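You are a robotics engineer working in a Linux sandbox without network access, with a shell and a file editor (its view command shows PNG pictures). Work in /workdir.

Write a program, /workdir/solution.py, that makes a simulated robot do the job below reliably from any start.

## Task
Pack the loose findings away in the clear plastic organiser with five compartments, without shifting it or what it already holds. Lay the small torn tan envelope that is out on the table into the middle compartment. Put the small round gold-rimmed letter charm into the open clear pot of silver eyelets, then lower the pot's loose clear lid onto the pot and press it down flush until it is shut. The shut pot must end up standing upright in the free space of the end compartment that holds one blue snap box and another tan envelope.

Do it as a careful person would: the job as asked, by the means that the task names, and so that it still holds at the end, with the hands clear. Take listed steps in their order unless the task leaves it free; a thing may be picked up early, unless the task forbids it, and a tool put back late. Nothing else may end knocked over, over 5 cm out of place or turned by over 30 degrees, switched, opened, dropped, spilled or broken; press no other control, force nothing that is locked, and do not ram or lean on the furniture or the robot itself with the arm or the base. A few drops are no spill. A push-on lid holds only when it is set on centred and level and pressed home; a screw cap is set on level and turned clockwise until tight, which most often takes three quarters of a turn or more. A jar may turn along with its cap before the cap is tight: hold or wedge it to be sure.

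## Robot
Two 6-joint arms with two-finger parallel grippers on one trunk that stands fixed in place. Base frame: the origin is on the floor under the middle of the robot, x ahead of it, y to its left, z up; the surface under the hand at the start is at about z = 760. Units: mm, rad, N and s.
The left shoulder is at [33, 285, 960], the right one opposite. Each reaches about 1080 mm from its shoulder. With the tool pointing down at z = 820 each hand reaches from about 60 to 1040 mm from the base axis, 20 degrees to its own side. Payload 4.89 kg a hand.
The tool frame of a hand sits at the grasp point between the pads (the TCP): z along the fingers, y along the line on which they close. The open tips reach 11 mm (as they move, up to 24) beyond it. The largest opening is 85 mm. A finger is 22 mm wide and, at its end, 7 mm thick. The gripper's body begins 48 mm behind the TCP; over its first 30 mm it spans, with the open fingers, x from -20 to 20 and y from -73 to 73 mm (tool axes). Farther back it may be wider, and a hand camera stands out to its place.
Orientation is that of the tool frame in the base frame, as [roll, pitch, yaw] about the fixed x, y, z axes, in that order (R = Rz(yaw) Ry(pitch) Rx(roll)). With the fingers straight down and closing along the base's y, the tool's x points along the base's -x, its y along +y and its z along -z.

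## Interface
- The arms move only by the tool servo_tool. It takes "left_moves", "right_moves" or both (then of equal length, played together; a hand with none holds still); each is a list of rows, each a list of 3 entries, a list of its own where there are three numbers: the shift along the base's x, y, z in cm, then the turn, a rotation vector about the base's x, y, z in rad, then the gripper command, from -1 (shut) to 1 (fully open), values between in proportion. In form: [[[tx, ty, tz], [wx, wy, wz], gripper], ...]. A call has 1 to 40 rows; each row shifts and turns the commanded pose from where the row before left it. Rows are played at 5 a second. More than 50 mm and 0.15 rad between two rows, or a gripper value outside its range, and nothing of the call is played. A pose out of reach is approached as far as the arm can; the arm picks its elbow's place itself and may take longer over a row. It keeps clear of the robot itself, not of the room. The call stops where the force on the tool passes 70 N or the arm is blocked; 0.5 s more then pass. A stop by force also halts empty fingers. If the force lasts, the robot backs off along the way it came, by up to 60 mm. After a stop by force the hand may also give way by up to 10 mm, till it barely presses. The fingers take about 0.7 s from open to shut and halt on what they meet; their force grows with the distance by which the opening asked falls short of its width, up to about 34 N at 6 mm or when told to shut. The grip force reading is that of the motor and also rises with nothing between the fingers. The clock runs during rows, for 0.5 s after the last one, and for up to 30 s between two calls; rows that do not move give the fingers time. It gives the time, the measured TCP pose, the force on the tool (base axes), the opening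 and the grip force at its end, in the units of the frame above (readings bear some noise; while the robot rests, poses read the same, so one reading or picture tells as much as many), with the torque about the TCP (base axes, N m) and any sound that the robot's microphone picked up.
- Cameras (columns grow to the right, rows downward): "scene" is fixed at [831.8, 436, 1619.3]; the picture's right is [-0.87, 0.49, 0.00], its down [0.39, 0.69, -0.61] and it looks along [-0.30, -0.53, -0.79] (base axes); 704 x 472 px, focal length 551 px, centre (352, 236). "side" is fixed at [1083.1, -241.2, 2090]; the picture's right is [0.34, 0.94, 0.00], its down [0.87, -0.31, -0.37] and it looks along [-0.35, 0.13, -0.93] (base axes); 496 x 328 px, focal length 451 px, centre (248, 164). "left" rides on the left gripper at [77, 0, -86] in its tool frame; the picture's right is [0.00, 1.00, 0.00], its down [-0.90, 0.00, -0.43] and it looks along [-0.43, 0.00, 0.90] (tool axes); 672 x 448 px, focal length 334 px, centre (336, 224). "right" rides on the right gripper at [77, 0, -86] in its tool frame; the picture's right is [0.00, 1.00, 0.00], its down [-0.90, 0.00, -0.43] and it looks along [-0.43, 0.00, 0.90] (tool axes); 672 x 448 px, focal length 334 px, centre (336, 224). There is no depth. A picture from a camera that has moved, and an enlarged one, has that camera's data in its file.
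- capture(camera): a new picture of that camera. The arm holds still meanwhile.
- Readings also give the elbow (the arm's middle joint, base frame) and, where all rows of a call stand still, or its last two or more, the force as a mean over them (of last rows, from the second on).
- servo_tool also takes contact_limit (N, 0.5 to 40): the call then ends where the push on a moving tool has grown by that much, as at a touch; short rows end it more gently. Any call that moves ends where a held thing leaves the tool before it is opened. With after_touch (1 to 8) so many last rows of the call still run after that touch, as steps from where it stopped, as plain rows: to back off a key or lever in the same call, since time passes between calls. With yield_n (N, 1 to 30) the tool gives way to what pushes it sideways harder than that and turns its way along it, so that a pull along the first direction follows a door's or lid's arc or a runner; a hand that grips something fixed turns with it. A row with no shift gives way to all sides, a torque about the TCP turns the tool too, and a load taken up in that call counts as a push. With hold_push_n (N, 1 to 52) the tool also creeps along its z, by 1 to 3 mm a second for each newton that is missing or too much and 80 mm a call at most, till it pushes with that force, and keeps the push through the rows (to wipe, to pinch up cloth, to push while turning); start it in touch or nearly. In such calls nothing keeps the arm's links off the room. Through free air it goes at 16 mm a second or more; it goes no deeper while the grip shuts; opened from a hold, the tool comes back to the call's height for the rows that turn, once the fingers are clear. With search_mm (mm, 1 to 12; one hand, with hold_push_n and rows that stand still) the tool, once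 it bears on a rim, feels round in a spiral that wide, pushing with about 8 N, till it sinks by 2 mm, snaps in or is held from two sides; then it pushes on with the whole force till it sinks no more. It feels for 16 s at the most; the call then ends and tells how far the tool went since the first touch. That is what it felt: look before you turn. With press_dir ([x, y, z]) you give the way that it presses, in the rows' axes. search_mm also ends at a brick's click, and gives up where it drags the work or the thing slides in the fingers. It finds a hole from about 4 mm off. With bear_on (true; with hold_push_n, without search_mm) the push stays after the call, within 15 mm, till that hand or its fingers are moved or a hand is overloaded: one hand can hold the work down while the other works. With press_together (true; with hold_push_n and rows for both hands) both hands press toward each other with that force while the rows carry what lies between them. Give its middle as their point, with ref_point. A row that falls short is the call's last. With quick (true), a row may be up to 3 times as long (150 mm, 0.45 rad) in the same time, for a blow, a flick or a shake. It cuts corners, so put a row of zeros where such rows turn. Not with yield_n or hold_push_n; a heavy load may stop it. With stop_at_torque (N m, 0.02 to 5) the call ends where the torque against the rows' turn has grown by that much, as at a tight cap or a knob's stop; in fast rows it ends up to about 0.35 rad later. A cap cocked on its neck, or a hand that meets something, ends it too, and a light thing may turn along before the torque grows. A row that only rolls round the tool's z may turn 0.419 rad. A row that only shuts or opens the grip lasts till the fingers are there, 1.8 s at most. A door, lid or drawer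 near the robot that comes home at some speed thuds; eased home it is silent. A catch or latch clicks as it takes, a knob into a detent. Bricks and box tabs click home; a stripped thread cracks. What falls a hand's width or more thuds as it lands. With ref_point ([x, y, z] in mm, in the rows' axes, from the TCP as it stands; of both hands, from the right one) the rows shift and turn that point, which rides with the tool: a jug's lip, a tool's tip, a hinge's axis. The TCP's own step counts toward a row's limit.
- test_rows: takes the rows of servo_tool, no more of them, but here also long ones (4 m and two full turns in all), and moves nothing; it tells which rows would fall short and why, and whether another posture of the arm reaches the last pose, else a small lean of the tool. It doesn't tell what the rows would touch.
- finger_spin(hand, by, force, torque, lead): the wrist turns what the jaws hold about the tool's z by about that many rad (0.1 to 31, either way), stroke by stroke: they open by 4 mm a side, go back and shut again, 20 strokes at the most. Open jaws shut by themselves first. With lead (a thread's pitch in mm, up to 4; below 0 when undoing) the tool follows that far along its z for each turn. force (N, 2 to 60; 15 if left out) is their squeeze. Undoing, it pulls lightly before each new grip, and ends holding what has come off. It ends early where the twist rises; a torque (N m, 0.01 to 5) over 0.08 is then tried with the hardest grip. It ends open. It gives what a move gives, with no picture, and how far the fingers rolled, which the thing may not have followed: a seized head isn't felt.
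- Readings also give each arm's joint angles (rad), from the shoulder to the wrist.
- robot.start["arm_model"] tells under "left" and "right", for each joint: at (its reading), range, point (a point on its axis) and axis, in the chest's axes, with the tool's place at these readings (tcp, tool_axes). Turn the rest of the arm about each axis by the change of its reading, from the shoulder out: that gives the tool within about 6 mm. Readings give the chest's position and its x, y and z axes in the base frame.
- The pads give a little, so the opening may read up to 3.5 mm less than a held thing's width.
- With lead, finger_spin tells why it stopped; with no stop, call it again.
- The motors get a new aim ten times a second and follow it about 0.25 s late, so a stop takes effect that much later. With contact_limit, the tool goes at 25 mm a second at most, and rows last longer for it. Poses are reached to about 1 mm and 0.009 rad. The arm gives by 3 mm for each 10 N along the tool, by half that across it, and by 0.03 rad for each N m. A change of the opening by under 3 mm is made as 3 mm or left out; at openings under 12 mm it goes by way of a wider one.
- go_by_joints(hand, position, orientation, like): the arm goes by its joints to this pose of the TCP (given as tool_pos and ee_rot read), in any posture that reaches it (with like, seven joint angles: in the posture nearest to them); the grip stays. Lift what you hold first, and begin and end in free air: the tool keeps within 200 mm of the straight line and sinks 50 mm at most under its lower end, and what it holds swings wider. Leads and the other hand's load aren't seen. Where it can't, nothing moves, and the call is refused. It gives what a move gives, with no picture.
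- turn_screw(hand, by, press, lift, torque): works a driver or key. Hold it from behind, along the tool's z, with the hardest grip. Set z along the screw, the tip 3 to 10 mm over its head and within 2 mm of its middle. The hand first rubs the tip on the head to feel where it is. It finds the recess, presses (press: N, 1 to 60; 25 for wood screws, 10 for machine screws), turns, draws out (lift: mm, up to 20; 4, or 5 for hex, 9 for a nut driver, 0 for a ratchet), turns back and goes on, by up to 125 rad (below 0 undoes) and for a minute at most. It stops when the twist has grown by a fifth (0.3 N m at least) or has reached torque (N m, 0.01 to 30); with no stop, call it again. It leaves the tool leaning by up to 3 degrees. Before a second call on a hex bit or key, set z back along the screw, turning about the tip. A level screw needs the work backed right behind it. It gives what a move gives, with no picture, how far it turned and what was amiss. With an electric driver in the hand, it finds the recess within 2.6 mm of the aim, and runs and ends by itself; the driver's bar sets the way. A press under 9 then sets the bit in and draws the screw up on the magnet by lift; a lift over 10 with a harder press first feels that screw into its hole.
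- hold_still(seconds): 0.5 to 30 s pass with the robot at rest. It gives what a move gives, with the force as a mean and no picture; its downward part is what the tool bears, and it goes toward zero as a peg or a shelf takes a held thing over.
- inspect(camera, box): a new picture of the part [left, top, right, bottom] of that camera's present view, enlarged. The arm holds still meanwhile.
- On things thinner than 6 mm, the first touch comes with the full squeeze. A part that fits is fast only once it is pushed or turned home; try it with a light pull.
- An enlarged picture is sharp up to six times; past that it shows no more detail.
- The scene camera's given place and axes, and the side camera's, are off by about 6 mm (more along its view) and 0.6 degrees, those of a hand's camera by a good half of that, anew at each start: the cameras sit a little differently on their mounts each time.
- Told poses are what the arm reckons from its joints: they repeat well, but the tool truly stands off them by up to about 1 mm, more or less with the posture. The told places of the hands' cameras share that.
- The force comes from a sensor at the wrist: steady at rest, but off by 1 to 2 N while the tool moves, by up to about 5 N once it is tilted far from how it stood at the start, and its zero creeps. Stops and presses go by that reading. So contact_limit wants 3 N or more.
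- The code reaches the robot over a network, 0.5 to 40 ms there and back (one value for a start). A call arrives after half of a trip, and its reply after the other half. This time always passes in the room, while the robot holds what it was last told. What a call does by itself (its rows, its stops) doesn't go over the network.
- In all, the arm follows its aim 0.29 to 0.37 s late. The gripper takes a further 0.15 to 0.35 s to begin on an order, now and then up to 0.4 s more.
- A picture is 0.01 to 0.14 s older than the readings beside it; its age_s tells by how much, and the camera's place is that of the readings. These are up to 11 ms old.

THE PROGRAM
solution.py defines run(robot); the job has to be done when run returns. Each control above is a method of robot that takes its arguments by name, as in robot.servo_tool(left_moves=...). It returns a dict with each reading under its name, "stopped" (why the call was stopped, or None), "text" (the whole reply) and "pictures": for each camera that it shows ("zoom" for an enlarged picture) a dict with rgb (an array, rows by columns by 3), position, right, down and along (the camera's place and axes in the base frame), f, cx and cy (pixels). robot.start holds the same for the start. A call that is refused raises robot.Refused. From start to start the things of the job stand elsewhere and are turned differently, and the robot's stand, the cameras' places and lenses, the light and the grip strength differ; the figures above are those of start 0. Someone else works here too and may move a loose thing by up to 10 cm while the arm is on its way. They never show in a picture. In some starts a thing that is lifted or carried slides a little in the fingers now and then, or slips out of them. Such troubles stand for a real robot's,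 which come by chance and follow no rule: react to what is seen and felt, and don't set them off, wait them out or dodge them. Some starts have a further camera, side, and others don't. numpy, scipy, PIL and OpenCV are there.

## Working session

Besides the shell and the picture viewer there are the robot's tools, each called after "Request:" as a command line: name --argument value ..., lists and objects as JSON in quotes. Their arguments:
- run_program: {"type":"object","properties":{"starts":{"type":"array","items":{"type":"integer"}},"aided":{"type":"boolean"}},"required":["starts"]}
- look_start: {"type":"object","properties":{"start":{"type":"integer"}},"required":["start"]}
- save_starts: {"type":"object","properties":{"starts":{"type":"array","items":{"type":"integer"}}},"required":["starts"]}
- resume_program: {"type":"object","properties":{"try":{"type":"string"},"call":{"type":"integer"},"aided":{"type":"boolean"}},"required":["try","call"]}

Start 0 reads:
clock: 0.0
left_tool_pos: [526.6, 190.8, 1130.1]
left_ee_rot: [-3.14, 0.0, 3.141]
left_force: [0.0, 0.0, 0.0]
left_torque: [0.0, 0.0, 0.0]
left_width: 85.3
left_finger_force: 0.1
left_joint angles: [0.195, 0.024, 0.0, 1.58, 1.604, 1.569, 0.195]
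left_elbow: [68.8, 411.1, 1385.1]
right_tool_pos: [583.9, -291.0, 1120.5]
right_ee_rot: [3.141, 0.0, 3.14]
right_force: [0.0, 0.0, 0.0]
right_torque: [0.0, 0.0, 0.0]
right_width: 85.3
right_finger_force: 0.0
right_joint angles: [-0.009, 0.075, 0.0, 1.552, 1.625, 1.571, -0.009]
right_elbow: [92.1, -412.9, 1384.0]
chest position: [-0.2, -0.1, 960.0]
chest axes: [[1.0, -0.0002, 0.0], [0.0002, 1.0, 0.0], [0.0, 0.0, 1.0]]
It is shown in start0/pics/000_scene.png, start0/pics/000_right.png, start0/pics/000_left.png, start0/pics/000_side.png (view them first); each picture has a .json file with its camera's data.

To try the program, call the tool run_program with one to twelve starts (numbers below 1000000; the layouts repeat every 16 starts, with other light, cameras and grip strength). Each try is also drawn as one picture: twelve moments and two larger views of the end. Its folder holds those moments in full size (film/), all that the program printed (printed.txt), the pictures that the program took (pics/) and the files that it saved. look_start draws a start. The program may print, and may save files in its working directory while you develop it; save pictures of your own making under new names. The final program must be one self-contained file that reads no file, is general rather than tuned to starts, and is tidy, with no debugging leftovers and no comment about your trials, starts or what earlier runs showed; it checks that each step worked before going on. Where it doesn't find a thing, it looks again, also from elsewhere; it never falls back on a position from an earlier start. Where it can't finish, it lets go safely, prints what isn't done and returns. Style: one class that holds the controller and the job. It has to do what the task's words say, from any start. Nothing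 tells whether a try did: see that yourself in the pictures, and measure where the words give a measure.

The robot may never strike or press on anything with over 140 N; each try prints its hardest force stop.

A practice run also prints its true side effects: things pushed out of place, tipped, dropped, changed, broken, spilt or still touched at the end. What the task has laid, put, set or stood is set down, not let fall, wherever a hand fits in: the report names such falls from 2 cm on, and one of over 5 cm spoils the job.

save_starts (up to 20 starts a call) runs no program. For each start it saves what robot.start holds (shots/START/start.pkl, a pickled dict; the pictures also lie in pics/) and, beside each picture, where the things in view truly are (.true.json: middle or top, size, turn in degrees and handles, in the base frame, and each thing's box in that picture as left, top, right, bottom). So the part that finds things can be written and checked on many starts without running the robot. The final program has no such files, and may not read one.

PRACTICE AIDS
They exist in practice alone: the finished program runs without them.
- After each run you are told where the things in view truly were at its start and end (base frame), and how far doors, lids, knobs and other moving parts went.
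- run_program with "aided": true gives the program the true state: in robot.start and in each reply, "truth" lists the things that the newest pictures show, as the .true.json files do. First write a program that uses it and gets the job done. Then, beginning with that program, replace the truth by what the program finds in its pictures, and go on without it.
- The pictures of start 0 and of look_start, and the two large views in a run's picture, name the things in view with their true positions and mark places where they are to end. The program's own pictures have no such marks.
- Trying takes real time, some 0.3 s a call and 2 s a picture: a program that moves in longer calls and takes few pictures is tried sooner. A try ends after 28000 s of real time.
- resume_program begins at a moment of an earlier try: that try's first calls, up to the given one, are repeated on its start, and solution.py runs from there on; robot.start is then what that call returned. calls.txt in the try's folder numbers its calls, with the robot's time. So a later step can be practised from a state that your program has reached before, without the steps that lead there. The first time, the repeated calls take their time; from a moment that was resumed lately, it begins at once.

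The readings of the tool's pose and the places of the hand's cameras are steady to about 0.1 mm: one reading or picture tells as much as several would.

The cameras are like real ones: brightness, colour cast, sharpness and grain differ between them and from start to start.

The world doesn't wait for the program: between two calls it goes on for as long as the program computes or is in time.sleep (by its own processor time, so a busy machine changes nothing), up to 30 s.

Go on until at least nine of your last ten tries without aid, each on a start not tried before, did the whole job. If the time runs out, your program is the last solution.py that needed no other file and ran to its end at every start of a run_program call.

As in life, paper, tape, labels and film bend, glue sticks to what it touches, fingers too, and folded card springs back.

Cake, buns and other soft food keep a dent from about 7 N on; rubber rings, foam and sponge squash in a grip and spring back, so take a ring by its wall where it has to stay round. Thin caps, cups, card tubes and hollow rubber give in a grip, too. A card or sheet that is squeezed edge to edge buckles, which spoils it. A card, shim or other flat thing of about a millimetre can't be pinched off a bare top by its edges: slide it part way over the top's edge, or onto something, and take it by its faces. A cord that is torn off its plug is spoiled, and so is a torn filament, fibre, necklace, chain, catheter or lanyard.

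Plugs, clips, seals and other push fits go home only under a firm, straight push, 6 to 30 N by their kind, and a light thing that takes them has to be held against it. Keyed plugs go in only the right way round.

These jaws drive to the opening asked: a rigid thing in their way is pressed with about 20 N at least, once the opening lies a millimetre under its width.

```bash
cd /workdir; ls -laR . | head -60; nproc; free -g; python3 -c "import sys, numpy, scipy, cv2, PIL; print(sys.version, numpy.__version__, scipy.__version__, cv2.__version__, PIL.__version__)"; pip list 2>/dev/null
```

```text
.:
total 16
drwxr-xr-x  4 agent agent 4096 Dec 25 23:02 .
drwxr-xr-x 22 root  root  4096 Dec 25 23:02 ..
drwxr-xr-x  2 agent agent 4096 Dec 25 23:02 pics
drwxr-xr-x  3 agent agent 4096 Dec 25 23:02 start0

./pics:
total 8
drwxr-xr-x 2 agent agent 4096 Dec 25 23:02 .
drwxr-xr-x 4 agent agent 4096 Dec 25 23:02 ..

./start0:
total 12
drwxr-xr-x 3 agent agent 4096 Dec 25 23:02 .
drwxr-xr-x 4 agent agent 4096 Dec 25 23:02 ..
drwxr-xr-x 2 agent agent 4096 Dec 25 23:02 pics

./start0/pics:
total 1488
drwxr-xr-x 2 agent agent   4096 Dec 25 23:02 .
drwxr-xr-x 3 agent agent   4096 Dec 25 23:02 ..
-rw-r--r-- 1 agent agent    194 Jan  1  1970 000_left.json
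-rw-r--r-- 1 agent agent 339509 Jan  1  1970 000_left.png
-rw-r--r-- 1 agent agent    194 Jan  1  1970 000_right.json
-rw-r--r-- 1 agent agent 348167 Jan  1  1970 000_right.png
-rw-r--r-- 1 agent agent    193 Jan  1  1970 000_scene.json
-rw-r--r-- 1 agent agent 546986 Jan  1  1970 000_scene.png
-rw-r--r-- 1 agent agent    197 Jan  1  1970 000_side.json
-rw-r--r-- 1 agent agent 254224 Jan  1  1970 000_side.png
2
               total        used        free      shared  buff/cache   available
Mem:               3           0           3           0           0           3
Swap:              0           0           0
3.13.15 (main, Aug  5 2026, 12:25:43) [GCC 15.3.0] 2.3.5 1.16.1 4.12.0 12.3.0
```

View /workdir/start0/pics/000_scene.png

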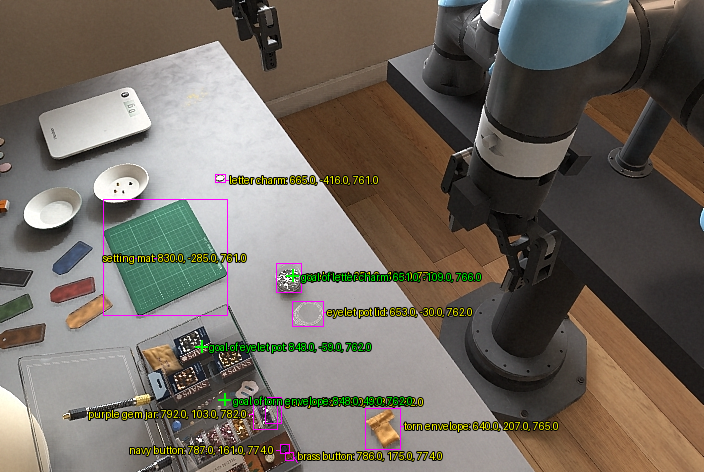

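View /workdir/start0/pics/000_right.png

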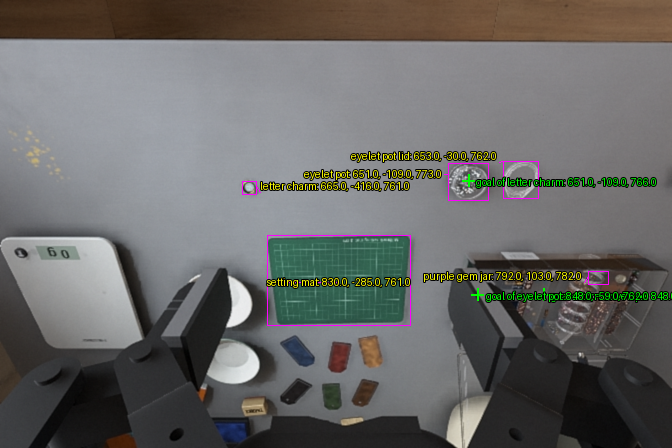

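View /workdir/start0/pics/000_left.png

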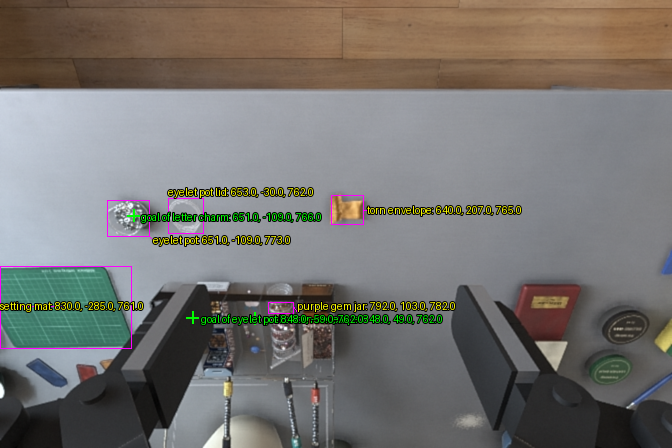

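View /workdir/start0/pics/000_side.png

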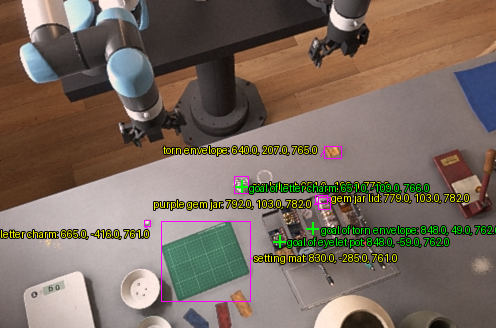

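Request:
save_starts --starts '[0,1,2,3,4,5,6,7,8,9,10,11,12,13,14,15]'

```text
shots/0: start.pkl, pics/000_scene.true.json, pics/000_right.true.json, pics/000_left.true.json, pics/000_side.true.json
shots/1: start.pkl, pics/000_scene.true.json, pics/000_right.true.json, pics/000_left.true.json, pics/000_side.true.json
shots/2: start.pkl, pics/000_scene.true.json, pics/000_right.true.json, pics/000_left.true.json, pics/000_side.true.json
shots/3: start.pkl, pics/000_scene.true.json, pics/000_right.true.json, pics/000_left.true.json, pics/000_side.true.json
shots/4: start.pkl, pics/000_scene.true.json, pics/000_right.true.json, pics/000_left.true.json, pics/000_side.true.json
shots/5: start.pkl, pics/000_scene.true.json, pics/000_right.true.json, pics/000_left.true.json, pics/000_side.true.json
shots/6: start.pkl, pics/000_scene.true.json, pics/000_right.true.json, pics/000_left.true.json, pics/000_side.true.json
shots/7: start.pkl, pics/000_scene.true.json, pics/000_right.true.json, pics/000_left.true.json, pics/000_side.true.json
shots/8: start.pkl, pics/000_scene.true.json, pics/000_right.true.json, pics/000_left.true.json, pics/000_side.true.json
shots/9: start.pkl, pics/000_scene.true.json, pics/000_right.true.json, pics/000_left.true.json, pics/000_side.true.json
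shots/10: start.pkl, pics/000_scene.true.json, pics/000_right.true.json, pics/000_left.true.json, pics/000_side.true.json
shots/11: start.pkl, pics/000_scene.true.json, pics/000_right.true.json, pics/000_left.true.json, pics/000_side.true.json
shots/12: start.pkl, pics/000_scene.true.json, pics/000_right.true.json, pics/000_left.true.json, pics/000_side.true.json
shots/13: start.pkl, pics/000_scene.true.json, pics/000_right.true.json, pics/000_left.true.json, pics/000_side.true.json
shots/14: start.pkl, pics/000_scene.true.json, pics/000_right.true.json, pics/000_left.true.json, pics/000_side.true.json
shots/15: start.pkl, pics/000_scene.true.json, pics/000_right.true.json, pics/000_left.true.json, pics/000_side.true.json
```

```bash
cd /workdir; cat start0/pics/*.json; ls -R shots | head -40
```

```text
{"position": [449.8, 190.3, 1217.9], "right": [-0.0004, 1.0, -0.0001], "down": [0.9026, 0.0004, 0.4306], "along": [0.4306, 0.0001, -0.9026], "f": 333.9, "cx": 336.0, "cy": 224.0, "age_s": 0.101}{"position": [507.9, -291.3, 1205.6], "right": [0.0004, 1.0, 0.0011], "down": [0.9029, -0.0008, 0.4298], "along": [0.4298, 0.0008, -0.9029], "f": 333.9, "cx": 336.0, "cy": 224.0, "age_s": 0.108}{"position": [831.8, 436.0, 1619.3], "right": [-0.8699, 0.4931, 0.0], "down": [0.3912, 0.69, -0.609], "along": [-0.3003, -0.5298, -0.7932], "f": 550.9, "cx": 352.0, "cy": 236.0, "age_s": 0.103}{"position": [1083.1, -241.2, 2090.0], "right": [0.3388, 0.9409, 0.0], "down": [0.8735, -0.3146, -0.3714], "along": [-0.3495, 0.1258, -0.9285], "f": 450.6, "cx": 248.0, "cy": 164.0, "age_s": 0.109}shots:
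0
1
10
11
12
13
14
15
2
3
4
5
6
7
8
9

shots/0:
pics
start.pkl

shots/0/pics:
000_left.json
000_left.png
000_left.true.json
000_right.json
000_right.png
000_right.true.json
000_scene.json
000_scene.png
000_scene.true.json
000_side.json
000_side.png
000_side.true.json

shots/1:
pics
start.pkl
```

```bash
cd /workdir; cat shots/0/pics/000_scene.true.json; echo; python3 -c "
import pickle
s=pickle.load(open('shots/0/start.pkl','rb'))
for k,v in s.items():
    if k=='pictures':
        for c,p in v.items(): print(c,{a:(b.shape if a=='rgb' else b) for a,b in p.items()})
    else: print(k,v)
"
```

```text
{"time_s": 0.0, "things": [{"name": "torn envelope", "centre": [640.0, 207.0, 765.0], "size": [44.0, 47.0, 9.0], "yaw": -179.0, "tilt": 0, "foot_top_z": [760.0, 769.0], "box": [365, 408, 400, 449]}, {"name": "organiser third bay", "top": [848.0, 49.0, 762.0], "size": [52.0, 150.0], "yaw": -90.0}, {"name": "letter charm", "centre": [665.0, -416.0, 761.0], "size": [19.0, 19.0, 3.0], "yaw": 137.0, "tilt": 0, "foot_top_z": [760.0, 763.0], "box": [215, 174, 225, 182]}, {"name": "eyelet pot", "centre": [651.0, -109.0, 773.0], "size": [45.0, 45.0, 27.0], "yaw": 40.0, "tilt": 0, "foot_top_z": [760.0, 787.0], "box": [276, 263, 301, 292]}, {"name": "organiser fifth bay", "top": [848.0, -59.0, 762.0], "size": [53.0, 150.0], "yaw": -90.0}, {"name": "setting mat", "centre": [830.0, -285.0, 761.0], "size": [218.0, 168.0, 3.0], "yaw": -89.0, "tilt": 0, "foot_top_z": [760.0, 763.0], "box": [103, 199, 227, 315]}, {"name": "gem jar lid", "centre": [779.0, 103.0, 782.0], "size": [39.0, 39.0, 10.0], "yaw": -90.0, "tilt": 90, "foot_top_z": [762.0, 801.0], "box": [265, 397, 281, 423]}, {"name": "brass button", "centre": [786.0, 175.0, 774.0], "size": [12.0, 12.0, 5.0], "yaw": -70.0, "tilt": 0, "foot_top_z":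 [772.0, 777.0], "box": [285, 452, 293, 460]}, {"name": "navy button", "centre": [787.0, 161.0, 774.0], "size": [12.0, 12.0, 5.0], "yaw": -70.0, "tilt": 0, "foot_top_z": [772.0, 777.0], "box": [280, 444, 289, 453]}, {"name": "eyelet pot lid", "centre": [653.0, -30.0, 762.0], "size": [48.0, 54.0, 5.0], "yaw": -90.0, "tilt": 0, "foot_top_z": [760.0, 765.0], "box": [292, 301, 323, 326]}, {"name": "purple gem jar", "centre": [792.0, 103.0, 782.0], "size": [39.0, 39.0, 23.0], "yaw": -90.0, "tilt": 90, "foot_top_z": [762.0, 801.0], "box": [253, 400, 277, 429]}]}
stopped None
text clock: 0.0
left_tool_pos: [526.6, 190.8, 1130.1]
left_ee_rot: [-3.14, 0.0, 3.141]
left_force: [0.0, 0.0, 0.0]
left_torque: [0.0, 0.0, 0.0]
left_width: 85.3
left_finger_force: 0.1
left_joint angles: [0.195, 0.024, 0.0, 1.58, 1.604, 1.569, 0.195]
left_elbow: [68.8, 411.1, 1385.1]
right_tool_pos: [583.9, -291.0, 1120.5]
right_ee_rot: [3.141, 0.0, 3.14]
right_force: [0.0, 0.0, 0.0]
right_torque: [0.0, 0.0, 0.0]
right_width: 85.3
right_finger_force: 0.0
right_joint angles: [-0.009, 0.075, 0.0, 1.552, 1.625, 1.571, -0.009]
right_elbow: [92.1, -412.9, 1384.0]
chest position: [-0.2, -0.1, 960.0]
chest axes: [[1.0, -0.0002, 0.0], [0.0002, 1.0, 0.0], [0.0, 0.0, 1.0]]
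clock 0.0
left_tool_pos [526.6, 190.8, 1130.1]
left_ee_rot [-3.14, 0.0, 3.141]
left_force [0.0, 0.0, 0.0]
left_torque [0.0, 0.0, 0.0]
left_width 85.3
left_finger_force 0.1
left_joint angles [0.195, 0.024, 0.0, 1.58, 1.604, 1.569, 0.195]
left_elbow [68.8, 411.1, 1385.1]
right_tool_pos [583.9, -291.0, 1120.5]
right_ee_rot [3.141, 0.0, 3.14]
right_force [0.0, 0.0, 0.0]
right_torque [0.0, 0.0, 0.0]
right_width 85.3
right_finger_force 0.0
right_joint angles [-0.009, 0.075, 0.0, 1.552, 1.625, 1.571, -0.009]
right_elbow [92.1, -412.9, 1384.0]
chest position [-0.2, -0.1, 960.0]
chest axes [[1.0, -0.0002, 0.0], [0.0002, 1.0, 0.0], [0.0, 0.0, 1.0]]
scene {'position': array([ 831.8,  436. , 1619.3]), 'right': array([-0.8699,  0.4931,  0.    ]), 'down': array([ 0.3912,  0.69  , -0.609 ]), 'along': array([-0.3003, -0.5298, -0.7932]), 'f': 550.9, 'cx': 352.0, 'cy': 236.0, 'age_s': 0.103, 'rgb': (472, 704, 3)}
right {'position': array([ 507.9, -291.3, 1205.6]), 'right': array([4.0e-04, 1.0e+00, 1.1e-03]), 'down': array([ 9.029e-01, -8.000e-04,  4.298e-01]), 'along': array([ 4.298e-01,  8.000e-04, -9.029e-01]), 'f': 333.9, 'cx': 336.0, 'cy': 224.0, 'age_s': 0.108, 'rgb': (448, 672, 3)}
left {'position': array([ 449.8,  190.3, 1217.9]), 'right': array([-4.e-04,  1.e+00, -1.e-04]), 'down': array([9.026e-01, 4.000e-04, 4.306e-01]), 'along': array([ 4.306e-01,  1.000e-04, -9.026e-01]), 'f': 333.9, 'cx': 336.0, 'cy': 224.0, 'age_s': 0.101, 'rgb': (448, 672, 3)}
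side {'position': array([1083.1, -241.2, 2090. ]), 'right': array([0.3388, 0.9409, 0.    ]), 'down': array([ 0.8735, -0.3146, -0.3714]), 'along': array([-0.3495,  0.1258, -0.9285]), 'f': 450.6, 'cx': 248.0, 'cy': 164.0, 'age_s': 0.109, 'rgb': (328, 496, 3)}
arm_model {'left': {'at': [0.19513, 0.02426, 0.0, 1.57917, 1.60396, 1.56992, 0.19478], 'range': [[-2.96706, 2.96706], [-1.65806, 1.95477], [0.0, 0.0], [0.03491, 2.86234], [-1.15192, 4.76475], [-2.96706, 2.96706], [-3.05433, 3.05433]], 'point': [[60.0, 420.0, 0.0], [33.3, 284.6, 0.0], [33.3, 284.6, 0.0], [68.8, 411.1, 424.9], [453.1, 335.2, 412.1], [428.5, 210.6, 412.1], [526.7, 191.1, 312.1]], 'axis': [[0.0, 0.0, -1.0], [0.1938, 0.981, 0.0], [0.0, 0.0, 0.0], [0.1938, 0.981, 0.0], [-0.1938, -0.981, 0.0], [0.981, -0.1938, 0.0005], [-0.0003, 0.001, 1.0]], 'slides': [False, False, False, False, False, False, False], 'tcp': [526.7, 191.0, 170.1], 'tool_axes': [[-1.0, 0.0002, -0.0003], [0.0002, 1.0, -0.001], [0.0003, -0.001, -1.0]]}, 'right': {'at': [-0.00925, 0.07435, 0.0, 1.5509, 1.62455, 1.57045, -0.00838], 'range': [[-2.96706, 2.96706], [-1.65806, 1.95477], [0.0, 0.0], [0.03491, 2.86234], [-1.15192, 4.76475], [-2.96706, 2.96706], [-3.05433, 3.05433]], 'point': [[60.0, -420.0, 0.0], [61.3, -282.0, 0.0], [61.3, -282.0, 0.0], [91.6, -413.3, 423.8], [483.0, -417.0, 402.5], [484.2, -290.0, 402.5], [584.1, -290.9, 302.5]], 'axis': [[0.0, 0.0, 1.0], [0.0093, 1.0, 0.0], [0.0, 0.0, 0.0], [0.0093, 1.0, 0.0], [-0.0093, -1.0, 0.0], [-1.0, 0.0093, 0.0006], [-0.0006, 0.0003, -1.0]], 'slides': [False, False, False, False, False, False, False], 'tcp': [584.0, -290.8, 160.4], 'tool_axes': [[-1.0, 0.001, 0.0006], [0.001, 1.0, 0.0003], [-0.0006, 0.0003, -1.0]]}}
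```

```bash
cd /workdir; mkdir -p dev v; cat > dev/ls.py <<'E'
import pickle,json,glob,sys
import numpy as np
for i in map(int,sys.argv[1:]):
    s=pickle.load(open(f'shots/{i}/start.pkl','rb'))
    T={}
    for f in glob.glob(f'shots/{i}/pics/*.true.json'):
        for t in json.load(open(f))['things']: T[t['name']]=t
    print('==',i,list(s['pictures']),s['left_tool_pos'],s['right_tool_pos'],s['chest position'],[ (round(p['f']),p['rgb'].shape[:2]) for p in s['pictures'].values()])
    for n in sorted(T):
        t=T[n]
        if n in('torn envelope','letter charm','eyelet pot','eyelet pot lid','setting mat') or 'organiser' in n or i==0: print('   ',n,t.get('centre',t.get('top')),t['size'],t['yaw'],t.get('foot_top_z'))
    print('    others',[n for n in T if n not in('torn envelope','letter charm','eyelet pot','eyelet pot lid','setting mat') and 'organiser' not in n])
E
python3 dev/ls.py $(seq 0 15)
```

```text
== 0 ['scene', 'right', 'left', 'side'] [526.6, 190.8, 1130.1] [583.9, -291.0, 1120.5] [-0.2, -0.1, 960.0] [(551, (472, 704)), (334, (448, 672)), (334, (448, 672)), (451, (328, 496))]
    brass button [786.0, 175.0, 774.0] [12.0, 12.0, 5.0] -70.0 [772.0, 777.0]
    eyelet pot [651.0, -109.0, 773.0] [45.0, 45.0, 27.0] 40.0 [760.0, 787.0]
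    eyelet pot lid [653.0, -30.0, 762.0] [48.0, 54.0, 5.0] -90.0 [760.0, 765.0]
    gem jar lid [779.0, 103.0, 782.0] [39.0, 39.0, 10.0] -90.0 [762.0, 801.0]
    letter charm [665.0, -416.0, 761.0] [19.0, 19.0, 3.0] 137.0 [760.0, 763.0]
    navy button [787.0, 161.0, 774.0] [12.0, 12.0, 5.0] -70.0 [772.0, 777.0]
    organiser fifth bay [848.0, -59.0, 762.0] [53.0, 150.0] -90.0 None
    organiser third bay [848.0, 49.0, 762.0] [52.0, 150.0] -90.0 None
    purple gem jar [792.0, 103.0, 782.0] [39.0, 39.0, 23.0] -90.0 [762.0, 801.0]
    setting mat [830.0, -285.0, 761.0] [218.0, 168.0, 3.0] -89.0 [760.0, 763.0]
    torn envelope [640.0, 207.0, 765.0] [44.0, 47.0, 9.0] -179.0 [760.0, 769.0]
    others ['gem jar lid', 'brass button', 'navy button', 'purple gem jar']
== 1 ['scene', 'right', 'left', 'side'] [535.3, 167.1, 1134.2] [514.9, -311.7, 1090.5] [0.1, -0.1, 959.9] [(593, (472, 704)), (334, (448, 672)), (334, (448, 672)), (451, (328, 496))]
    eyelet pot [669.0, -41.0, 773.0] [45.0, 45.0, 27.0] -94.0 [760.0, 787.0]
    eyelet pot lid [603.0, 20.0, 762.0] [48.0, 54.0, 5.0] -90.0 [760.0, 765.0]
    letter charm [458.0, -351.0, 761.0] [19.0, 19.0, 3.0] 69.0 [760.0, 763.0]
    organiser fifth bay [798.0, -9.0, 762.0] [53.0, 150.0] -90.0 None
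    organiser third bay [798.0, 99.0, 762.0] [52.0, 150.0] -90.0 None
    torn envelope [489.0, 112.0, 765.0] [44.0, 47.0, 9.0] -169.0 [760.0, 769.0]
    others ['gem jar lid', 'purple gem jar', 'jet button', 'navy button', 'brass button', 'topaz gem jar', 'green button', 'cream button', 'brad box', 'maroon button']
== 2 ['scene', 'right', 'left', 'side'] [583.1, 190.2, 1116.9] [611.0, -419.2, 1079.5] [0.0, -0.1, 960.0] [(541, (472, 704)), (334, (448, 672)), (334, (448, 672)), (432, (328, 496))]
    eyelet pot [415.0, -224.0, 773.0] [45.0, 45.0, 27.0] 90.0 [760.0, 787.0]
    letter charm [437.0, -176.0, 761.0] [19.0, 19.0, 3.0] 97.0 [760.0, 763.0]
    organiser fifth bay [748.0, -59.0, 762.0] [53.0, 150.0] -90.0 None
    organiser third bay [748.0, 49.0, 762.0] [52.0, 150.0] -90.0 None
    setting mat [730.0, -285.0, 761.0] [218.0, 168.0, 3.0] -88.0 [760.0, 763.0]
    torn envelope [482.0, 39.0, 765.0] [44.0, 47.0, 9.0] 165.0 [760.0, 769.0]
    others ['eyelet dish', 'brass button', 'navy button', 'gem jar lid', 'green button', 'purple gem jar', 'maroon button', 'cream button', 'brad box', 'black button']
== 3 ['scene', 'right', 'left', 'side'] [625.7, 315.2, 1118.3] [591.3, -199.8, 1122.1] [0.0, -0.0, 960.2] [(563, (472, 704)), (334, (448, 672)), (334, (448, 672)), (328, (328, 496))]
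    eyelet pot [498.0, 41.0, 773.0] [45.0, 45.0, 27.0] -109.0 [760.0, 787.0]
    letter charm [590.0, -232.0, 761.0] [19.0, 19.0, 3.0] 22.0 [760.0, 763.0]
    organiser fifth bay [798.0, 41.0, 762.0] [53.0, 150.0] -90.0 None
    organiser third bay [798.0, 149.0, 762.0] [52.0, 150.0] -90.0 None
    torn envelope [685.0, 340.0, 765.0] [44.0, 47.0, 9.0] -30.0 [760.0, 769.0]
    others ['jet button', 'brass button', 'navy button', 'green button', 'gem jar lid', 'maroon button', 'cream button', 'purple gem jar', 'black button', 'brad box', 'topaz gem jar']
== 4 ['scene', 'right', 'left', 'side'] [544.3, 131.7, 1096.5] [666.7, -418.5, 1047.0] [0.1, 0.1, 960.0] [(648, (472, 704)), (334, (448, 672)), (334, (448, 672)), (384, (328, 496))]
    eyelet pot [535.0, -336.0, 773.0] [45.0, 45.0, 27.0] 47.0 [760.0, 787.0]
    eyelet pot lid [553.0, 20.0, 762.0] [48.0, 54.0, 5.0] -90.0 [760.0, 765.0]
    letter charm [610.0, -116.0, 761.0] [19.0, 19.0, 3.0] 41.0 [760.0, 763.0]
    organiser fifth bay [748.0, -9.0, 762.0] [53.0, 150.0] -90.0 None
    organiser third bay [748.0, 99.0, 762.0] [52.0, 150.0] -90.0 None
    setting mat [730.0, -235.0, 761.0] [218.0, 168.0, 3.0] -88.0 [760.0, 763.0]
    torn envelope [543.0, 198.0, 765.0] [44.0, 47.0, 9.0] -150.0 [760.0, 769.0]
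    others ['black eyelet', 'eyelet dish', 'gem jar lid', 'purple gem jar', 'sorting dish', 'topaz gem jar', 'navy button', 'brass button', 'amber gem jar']
== 5 ['scene', 'right', 'left', 'side'] [554.8, 78.8, 1065.6] [626.1, -438.6, 1090.1] [-0.0, -0.0, 960.0] [(623, (472, 704)), (334, (448, 672)), (334, (448, 672)), (364, (328, 496))]
    eyelet pot [656.0, -310.0, 773.0] [45.0, 45.0, 27.0] 14.0 [760.0, 787.0]
    eyelet pot lid [603.0, -30.0, 762.0] [48.0, 54.0, 5.0] -90.0 [760.0, 765.0]
    letter charm [483.0, -156.0, 761.0] [19.0, 19.0, 3.0] 131.0 [760.0, 763.0]
    organiser fifth bay [798.0, -59.0, 762.0] [53.0, 150.0] -90.0 None
    organiser third bay [798.0, 49.0, 762.0] [52.0, 150.0] -90.0 None
    torn envelope [508.0, -14.0, 765.0] [44.0, 47.0, 9.0] -141.0 [760.0, 769.0]
    others ['gem jar lid', 'purple gem jar', 'topaz gem jar', 'brass button', 'gold star snap box', 'ribbon slide', 'green button', 'brad box', 'cream button', 'amber gem jar']
== 6 ['scene', 'right', 'left', 'side'] [547.7, 117.1, 1111.3] [546.4, -376.4, 1125.2] [-0.0, 0.0, 959.8] [(614, (472, 704)), (334, (448, 672)), (334, (448, 672)), (451, (328, 496))]
    eyelet pot [508.0, -216.0, 773.0] [45.0, 45.0, 27.0] 123.0 [760.0, 787.0]
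    eyelet pot lid [603.0, -30.0, 762.0] [48.0, 54.0, 5.0] -90.0 [760.0, 765.0]
    letter charm [540.0, -158.0, 761.0] [19.0, 19.0, 3.0] -100.0 [760.0, 763.0]
    organiser fifth bay [798.0, -59.0, 762.0] [53.0, 150.0] -90.0 None
    organiser third bay [798.0, 49.0, 762.0] [52.0, 150.0] -90.0 None
    torn envelope [511.0, -13.0, 765.0] [44.0, 47.0, 9.0] 55.0 [760.0, 769.0]
    others ['gem jar lid', 'purple gem jar', 'brass button', 'topaz gem jar', 'cream button', 'brad box', 'maroon button', 'amber gem jar', 'ribbon slide', 'black button']
== 7 ['scene', 'right', 'left', 'side'] [630.8, 240.8, 1098.0] [511.3, -229.7, 1103.3] [-0.0, 0.0, 960.0] [(526, (472, 704)), (334, (448, 672)), (334, (448, 672)), (451, (328, 496))]
    eyelet pot [452.0, 35.0, 773.0] [45.0, 45.0, 27.0] -31.0 [760.0, 787.0]
    letter charm [639.0, -279.0, 761.0] [19.0, 19.0, 3.0] -29.0 [760.0, 763.0]
    organiser fifth bay [798.0, -9.0, 762.0] [53.0, 150.0] -90.0 None
    organiser third bay [798.0, 99.0, 762.0] [52.0, 150.0] -90.0 None
    torn envelope [661.0, 336.0, 765.0] [44.0, 47.0, 9.0] -26.0 [760.0, 769.0]
    others ['brass button', 'navy button', 'gem jar lid', 'green button', 'purple gem jar', 'maroon button', 'cream button', 'brad box', 'black button', 'topaz gem jar', 'amber gem jar']
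== 8 ['scene', 'right', 'left', 'side'] [584.1, 248.3, 1118.2] [643.9, -246.8, 1024.5] [0.2, -0.1, 959.9] [(564, (472, 704)), (334, (448, 672)), (334, (448, 672)), (288, (328, 496))]
    eyelet pot [504.0, -19.0, 773.0] [45.0, 45.0, 27.0] -177.0 [760.0, 787.0]
    eyelet pot lid [653.0, 20.0, 762.0] [48.0, 54.0, 5.0] -90.0 [760.0, 765.0]
    letter charm [518.0, -346.0, 761.0] [19.0, 19.0, 3.0] -103.0 [760.0, 763.0]
    organiser fifth bay [848.0, -9.0, 762.0] [53.0, 150.0] -90.0 None
    organiser third bay [848.0, 99.0, 762.0] [52.0, 150.0] -90.0 None
    setting mat [830.0, -235.0, 761.0] [218.0, 168.0, 3.0] -89.0 [760.0, 763.0]
    torn envelope [529.0, 208.0, 765.0] [44.0, 47.0, 9.0] 44.0 [760.0, 769.0]
    others ['eyelet dish', 'pewter flower snap box', 'brass button', 'gem jar lid', 'purple gem jar', 'maroon button', 'brad box', 'cream button', 'gold star snap box']
== 9 ['scene', 'right', 'left', 'side'] [600.0, 195.1, 1117.2] [655.0, -440.5, 1029.2] [-0.2, -0.0, 960.1] [(480, (472, 704)), (334, (448, 672)), (334, (448, 672)), (315, (328, 496))]
    eyelet pot [444.0, -255.0, 773.0] [45.0, 45.0, 27.0] -60.0 [760.0, 787.0]
    letter charm [670.0, -426.0, 761.0] [19.0, 19.0, 3.0] -4.0 [760.0, 763.0]
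    organiser fifth bay [748.0, -59.0, 762.0] [53.0, 150.0] -90.0 None
    organiser third bay [748.0, 49.0, 762.0] [52.0, 150.0] -90.0 None
    setting mat [730.0, -285.0, 761.0] [218.0, 168.0, 3.0] -88.0 [760.0, 763.0]
    torn envelope [476.0, 288.0, 765.0] [44.0, 47.0, 9.0] 126.0 [760.0, 769.0]
    others ['eyelet dish', 'brass eyelet', 'sorting dish', 'navy button', 'gem jar lid', 'green button', 'maroon button', 'purple gem jar', 'blue leather blank', 'cream button']
== 10 ['scene', 'right', 'left', 'side'] [608.7, 164.2, 1077.7] [621.6, -250.8, 1100.8] [-0.1, -0.0, 960.1] [(516, (472, 704)), (334, (448, 672)), (334, (448, 672)), (444, (328, 496))]
    eyelet pot [589.0, -313.0, 773.0] [45.0, 45.0, 27.0] -18.0 [760.0, 787.0]
    eyelet pot lid [653.0, 20.0, 762.0] [48.0, 54.0, 5.0] -90.0 [760.0, 765.0]
    letter charm [815.0, -83.0, 761.0] [19.0, 19.0, 3.0] -112.0 [760.0, 763.0]
    organiser fifth bay [848.0, -9.0, 762.0] [53.0, 150.0] -90.0 None
    organiser third bay [848.0, 99.0, 762.0] [52.0, 150.0] -90.0 None
    torn envelope [600.0, 350.0, 765.0] [44.0, 47.0, 9.0] -121.0 [760.0, 769.0]
    others ['gem jar lid', 'purple gem jar', 'brass button', 'topaz gem jar', 'brad box', 'cream button', 'maroon button', 'amber gem jar', 'ribbon slide', 'black button']
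== 11 ['scene', 'right', 'left', 'side'] [513.7, 317.1, 1081.0] [597.4, -100.2, 1033.1] [-0.0, -0.2, 960.1] [(530, (472, 704)), (334, (448, 672)), (334, (448, 672)), (322, (328, 496))]
    eyelet pot [478.0, 116.0, 773.0] [45.0, 45.0, 27.0] 30.0 [760.0, 787.0]
    eyelet pot lid [603.0, 70.0, 762.0] [48.0, 54.0, 5.0] -90.0 [760.0, 765.0]
    letter charm [687.0, 39.0, 761.0] [19.0, 19.0, 3.0] 151.0 [760.0, 763.0]
    organiser fifth bay [798.0, 41.0, 762.0] [53.0, 150.0] -90.0 None
    organiser third bay [798.0, 149.0, 762.0] [52.0, 150.0] -90.0 None
    setting mat [780.0, -185.0, 761.0] [218.0, 168.0, 3.0] -89.0 [760.0, 763.0]
    torn envelope [460.0, 310.0, 765.0] [44.0, 47.0, 9.0] 64.0 [760.0, 769.0]
    others ['pewter flower snap box', 'gold star snap box', 'brass button', 'navy button', 'gem jar lid', 'green button', 'moonstone envelope', 'maroon button', 'purple gem jar']
== 12 ['scene', 'right', 'left', 'side'] [638.1, 435.9, 1095.1] [651.5, -169.8, 1043.3] [-0.0, 0.0, 960.2] [(486, (472, 704)), (334, (448, 672)), (334, (448, 672)), (451, (328, 496))]
    eyelet pot [506.0, 113.0, 773.0] [45.0, 45.0, 27.0] -39.0 [760.0, 787.0]
    eyelet pot lid [603.0, 20.0, 762.0] [48.0, 54.0, 5.0] -90.0 [760.0, 765.0]
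    letter charm [545.0, 11.0, 761.0] [19.0, 19.0, 3.0] 77.0 [760.0, 763.0]
    organiser fifth bay [798.0, -9.0, 762.0] [53.0, 150.0] -90.0 None
    organiser third bay [798.0, 99.0, 762.0] [52.0, 150.0] -90.0 None
    setting mat [780.0, -235.0, 761.0] [218.0, 168.0, 3.0] -89.0 [760.0, 763.0]
    torn envelope [570.0, 227.0, 765.0] [44.0, 47.0, 9.0] -16.0 [760.0, 769.0]
    others ['press lever', 'pewter flower snap box', 'gold star snap box', 'moonstone envelope', 'bronze flower snap box', 'black star snap box', 'brass button', 'maroon button', 'tan leather blank']
== 13 ['scene', 'right', 'left', 'side'] [580.5, 208.9, 1112.4] [565.5, -394.6, 1089.5] [0.1, -0.1, 960.0] [(608, (472, 704)), (334, (448, 672)), (334, (448, 672)), (319, (328, 496))]
    eyelet pot [490.0, -186.0, 773.0] [45.0, 45.0, 27.0] 70.0 [760.0, 787.0]
    eyelet pot lid [603.0, 20.0, 762.0] [48.0, 54.0, 5.0] -90.0 [760.0, 765.0]
    letter charm [613.0, -314.0, 761.0] [19.0, 19.0, 3.0] -83.0 [760.0, 763.0]
    organiser fifth bay [798.0, -9.0, 762.0] [53.0, 150.0] -90.0 None
    organiser third bay [798.0, 99.0, 762.0] [52.0, 150.0] -90.0 None
    torn envelope [476.0, -11.0, 765.0] [44.0, 47.0, 9.0] 38.0 [760.0, 769.0]
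    others ['gem jar lid', 'purple gem jar', 'green button', 'maroon button', 'cream button', 'topaz gem jar', 'brad box', 'black button', 'amber gem jar', 'eyelet dish']
== 14 ['scene', 'right', 'left', 'side'] [690.9, 295.9, 1033.2] [581.8, -277.0, 1078.9] [-0.0, 0.0, 959.8] [(581, (472, 704)), (334, (448, 672)), (334, (448, 672)), (334, (328, 496))]
    eyelet pot [485.0, -260.0, 773.0] [45.0, 45.0, 27.0] -25.0 [760.0, 787.0]
    letter charm [621.0, -172.0, 761.0] [19.0, 19.0, 3.0] -3.0 [760.0, 763.0]
    organiser fifth bay [798.0, -9.0, 762.0] [53.0, 150.0] -90.0 None
    organiser third bay [798.0, 99.0, 762.0] [52.0, 150.0] -90.0 None
    torn envelope [715.0, 331.0, 765.0] [44.0, 47.0, 9.0] -165.0 [760.0, 769.0]
    others ['brass button', 'green button', 'maroon button', 'navy button', 'black button', 'cream button', 'brad box', 'gem jar lid', 'purple gem jar', 'topaz gem jar', 'seed bead bag']
== 15 ['scene', 'right', 'left', 'side'] [532.4, 174.5, 1070.2] [578.9, -248.2, 1110.1] [-0.0, 0.1, 959.9] [(648, (472, 704)), (334, (448, 672)), (334, (448, 672)), (314, (328, 496))]
    eyelet pot [413.0, -111.0, 773.0] [45.0, 45.0, 27.0] 25.0 [760.0, 787.0]
    eyelet pot lid [553.0, 20.0, 762.0] [48.0, 54.0, 5.0] -90.0 [760.0, 765.0]
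    letter charm [498.0, -359.0, 761.0] [19.0, 19.0, 3.0] -93.0 [760.0, 763.0]
    organiser fifth bay [748.0, -9.0, 762.0] [53.0, 150.0] -90.0 None
    organiser third bay [748.0, 99.0, 762.0] [52.0, 150.0] -90.0 None
    torn envelope [544.0, 99.0, 765.0] [44.0, 47.0, 9.0] 133.0 [760.0, 769.0]
    others ['gem jar lid', 'purple gem jar', 'topaz gem jar', 'green button', 'cream button', 'brad box', 'maroon button', 'amber gem jar', 'black button', 'ribbon slide']
```

```bash
cd /workdir; cat > dev/mont.py <<'E'
import pickle,sys,cv2,numpy as np
def mont(ims,cols,out):
    h=max(i.shape[0] for i in ims); w=max(i.shape[1] for i in ims)
    rows=(len(ims)+cols-1)//cols
    M=np.zeros((rows*h,cols*w,3),np.uint8)
    for k,i in enumerate(ims):
        M[k//cols*h:k//cols*h+i.shape[0],k%cols*w:k%cols*w+i.shape[1]]=i
    cv2.imwrite(out,M[...,::-1])
if __name__=='__main__':
    for g in range(4):
        ims=[]
        for i in range(4*g,4*g+4):
            s=pickle.load(open(f'shots/{i}/start.pkl','rb'))
            for c in('scene','right','left'):
                im=s['pictures'][c]['rgb'].copy()
                cv2.putText(im,f'{i} {c}',(5,20),0,0.7,(255,255,0),2)
                ims.append(im)
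        mont(ims,3,f'v/starts{g}.png')
E
python3 dev/mont.py
```

```text
(no output)
```

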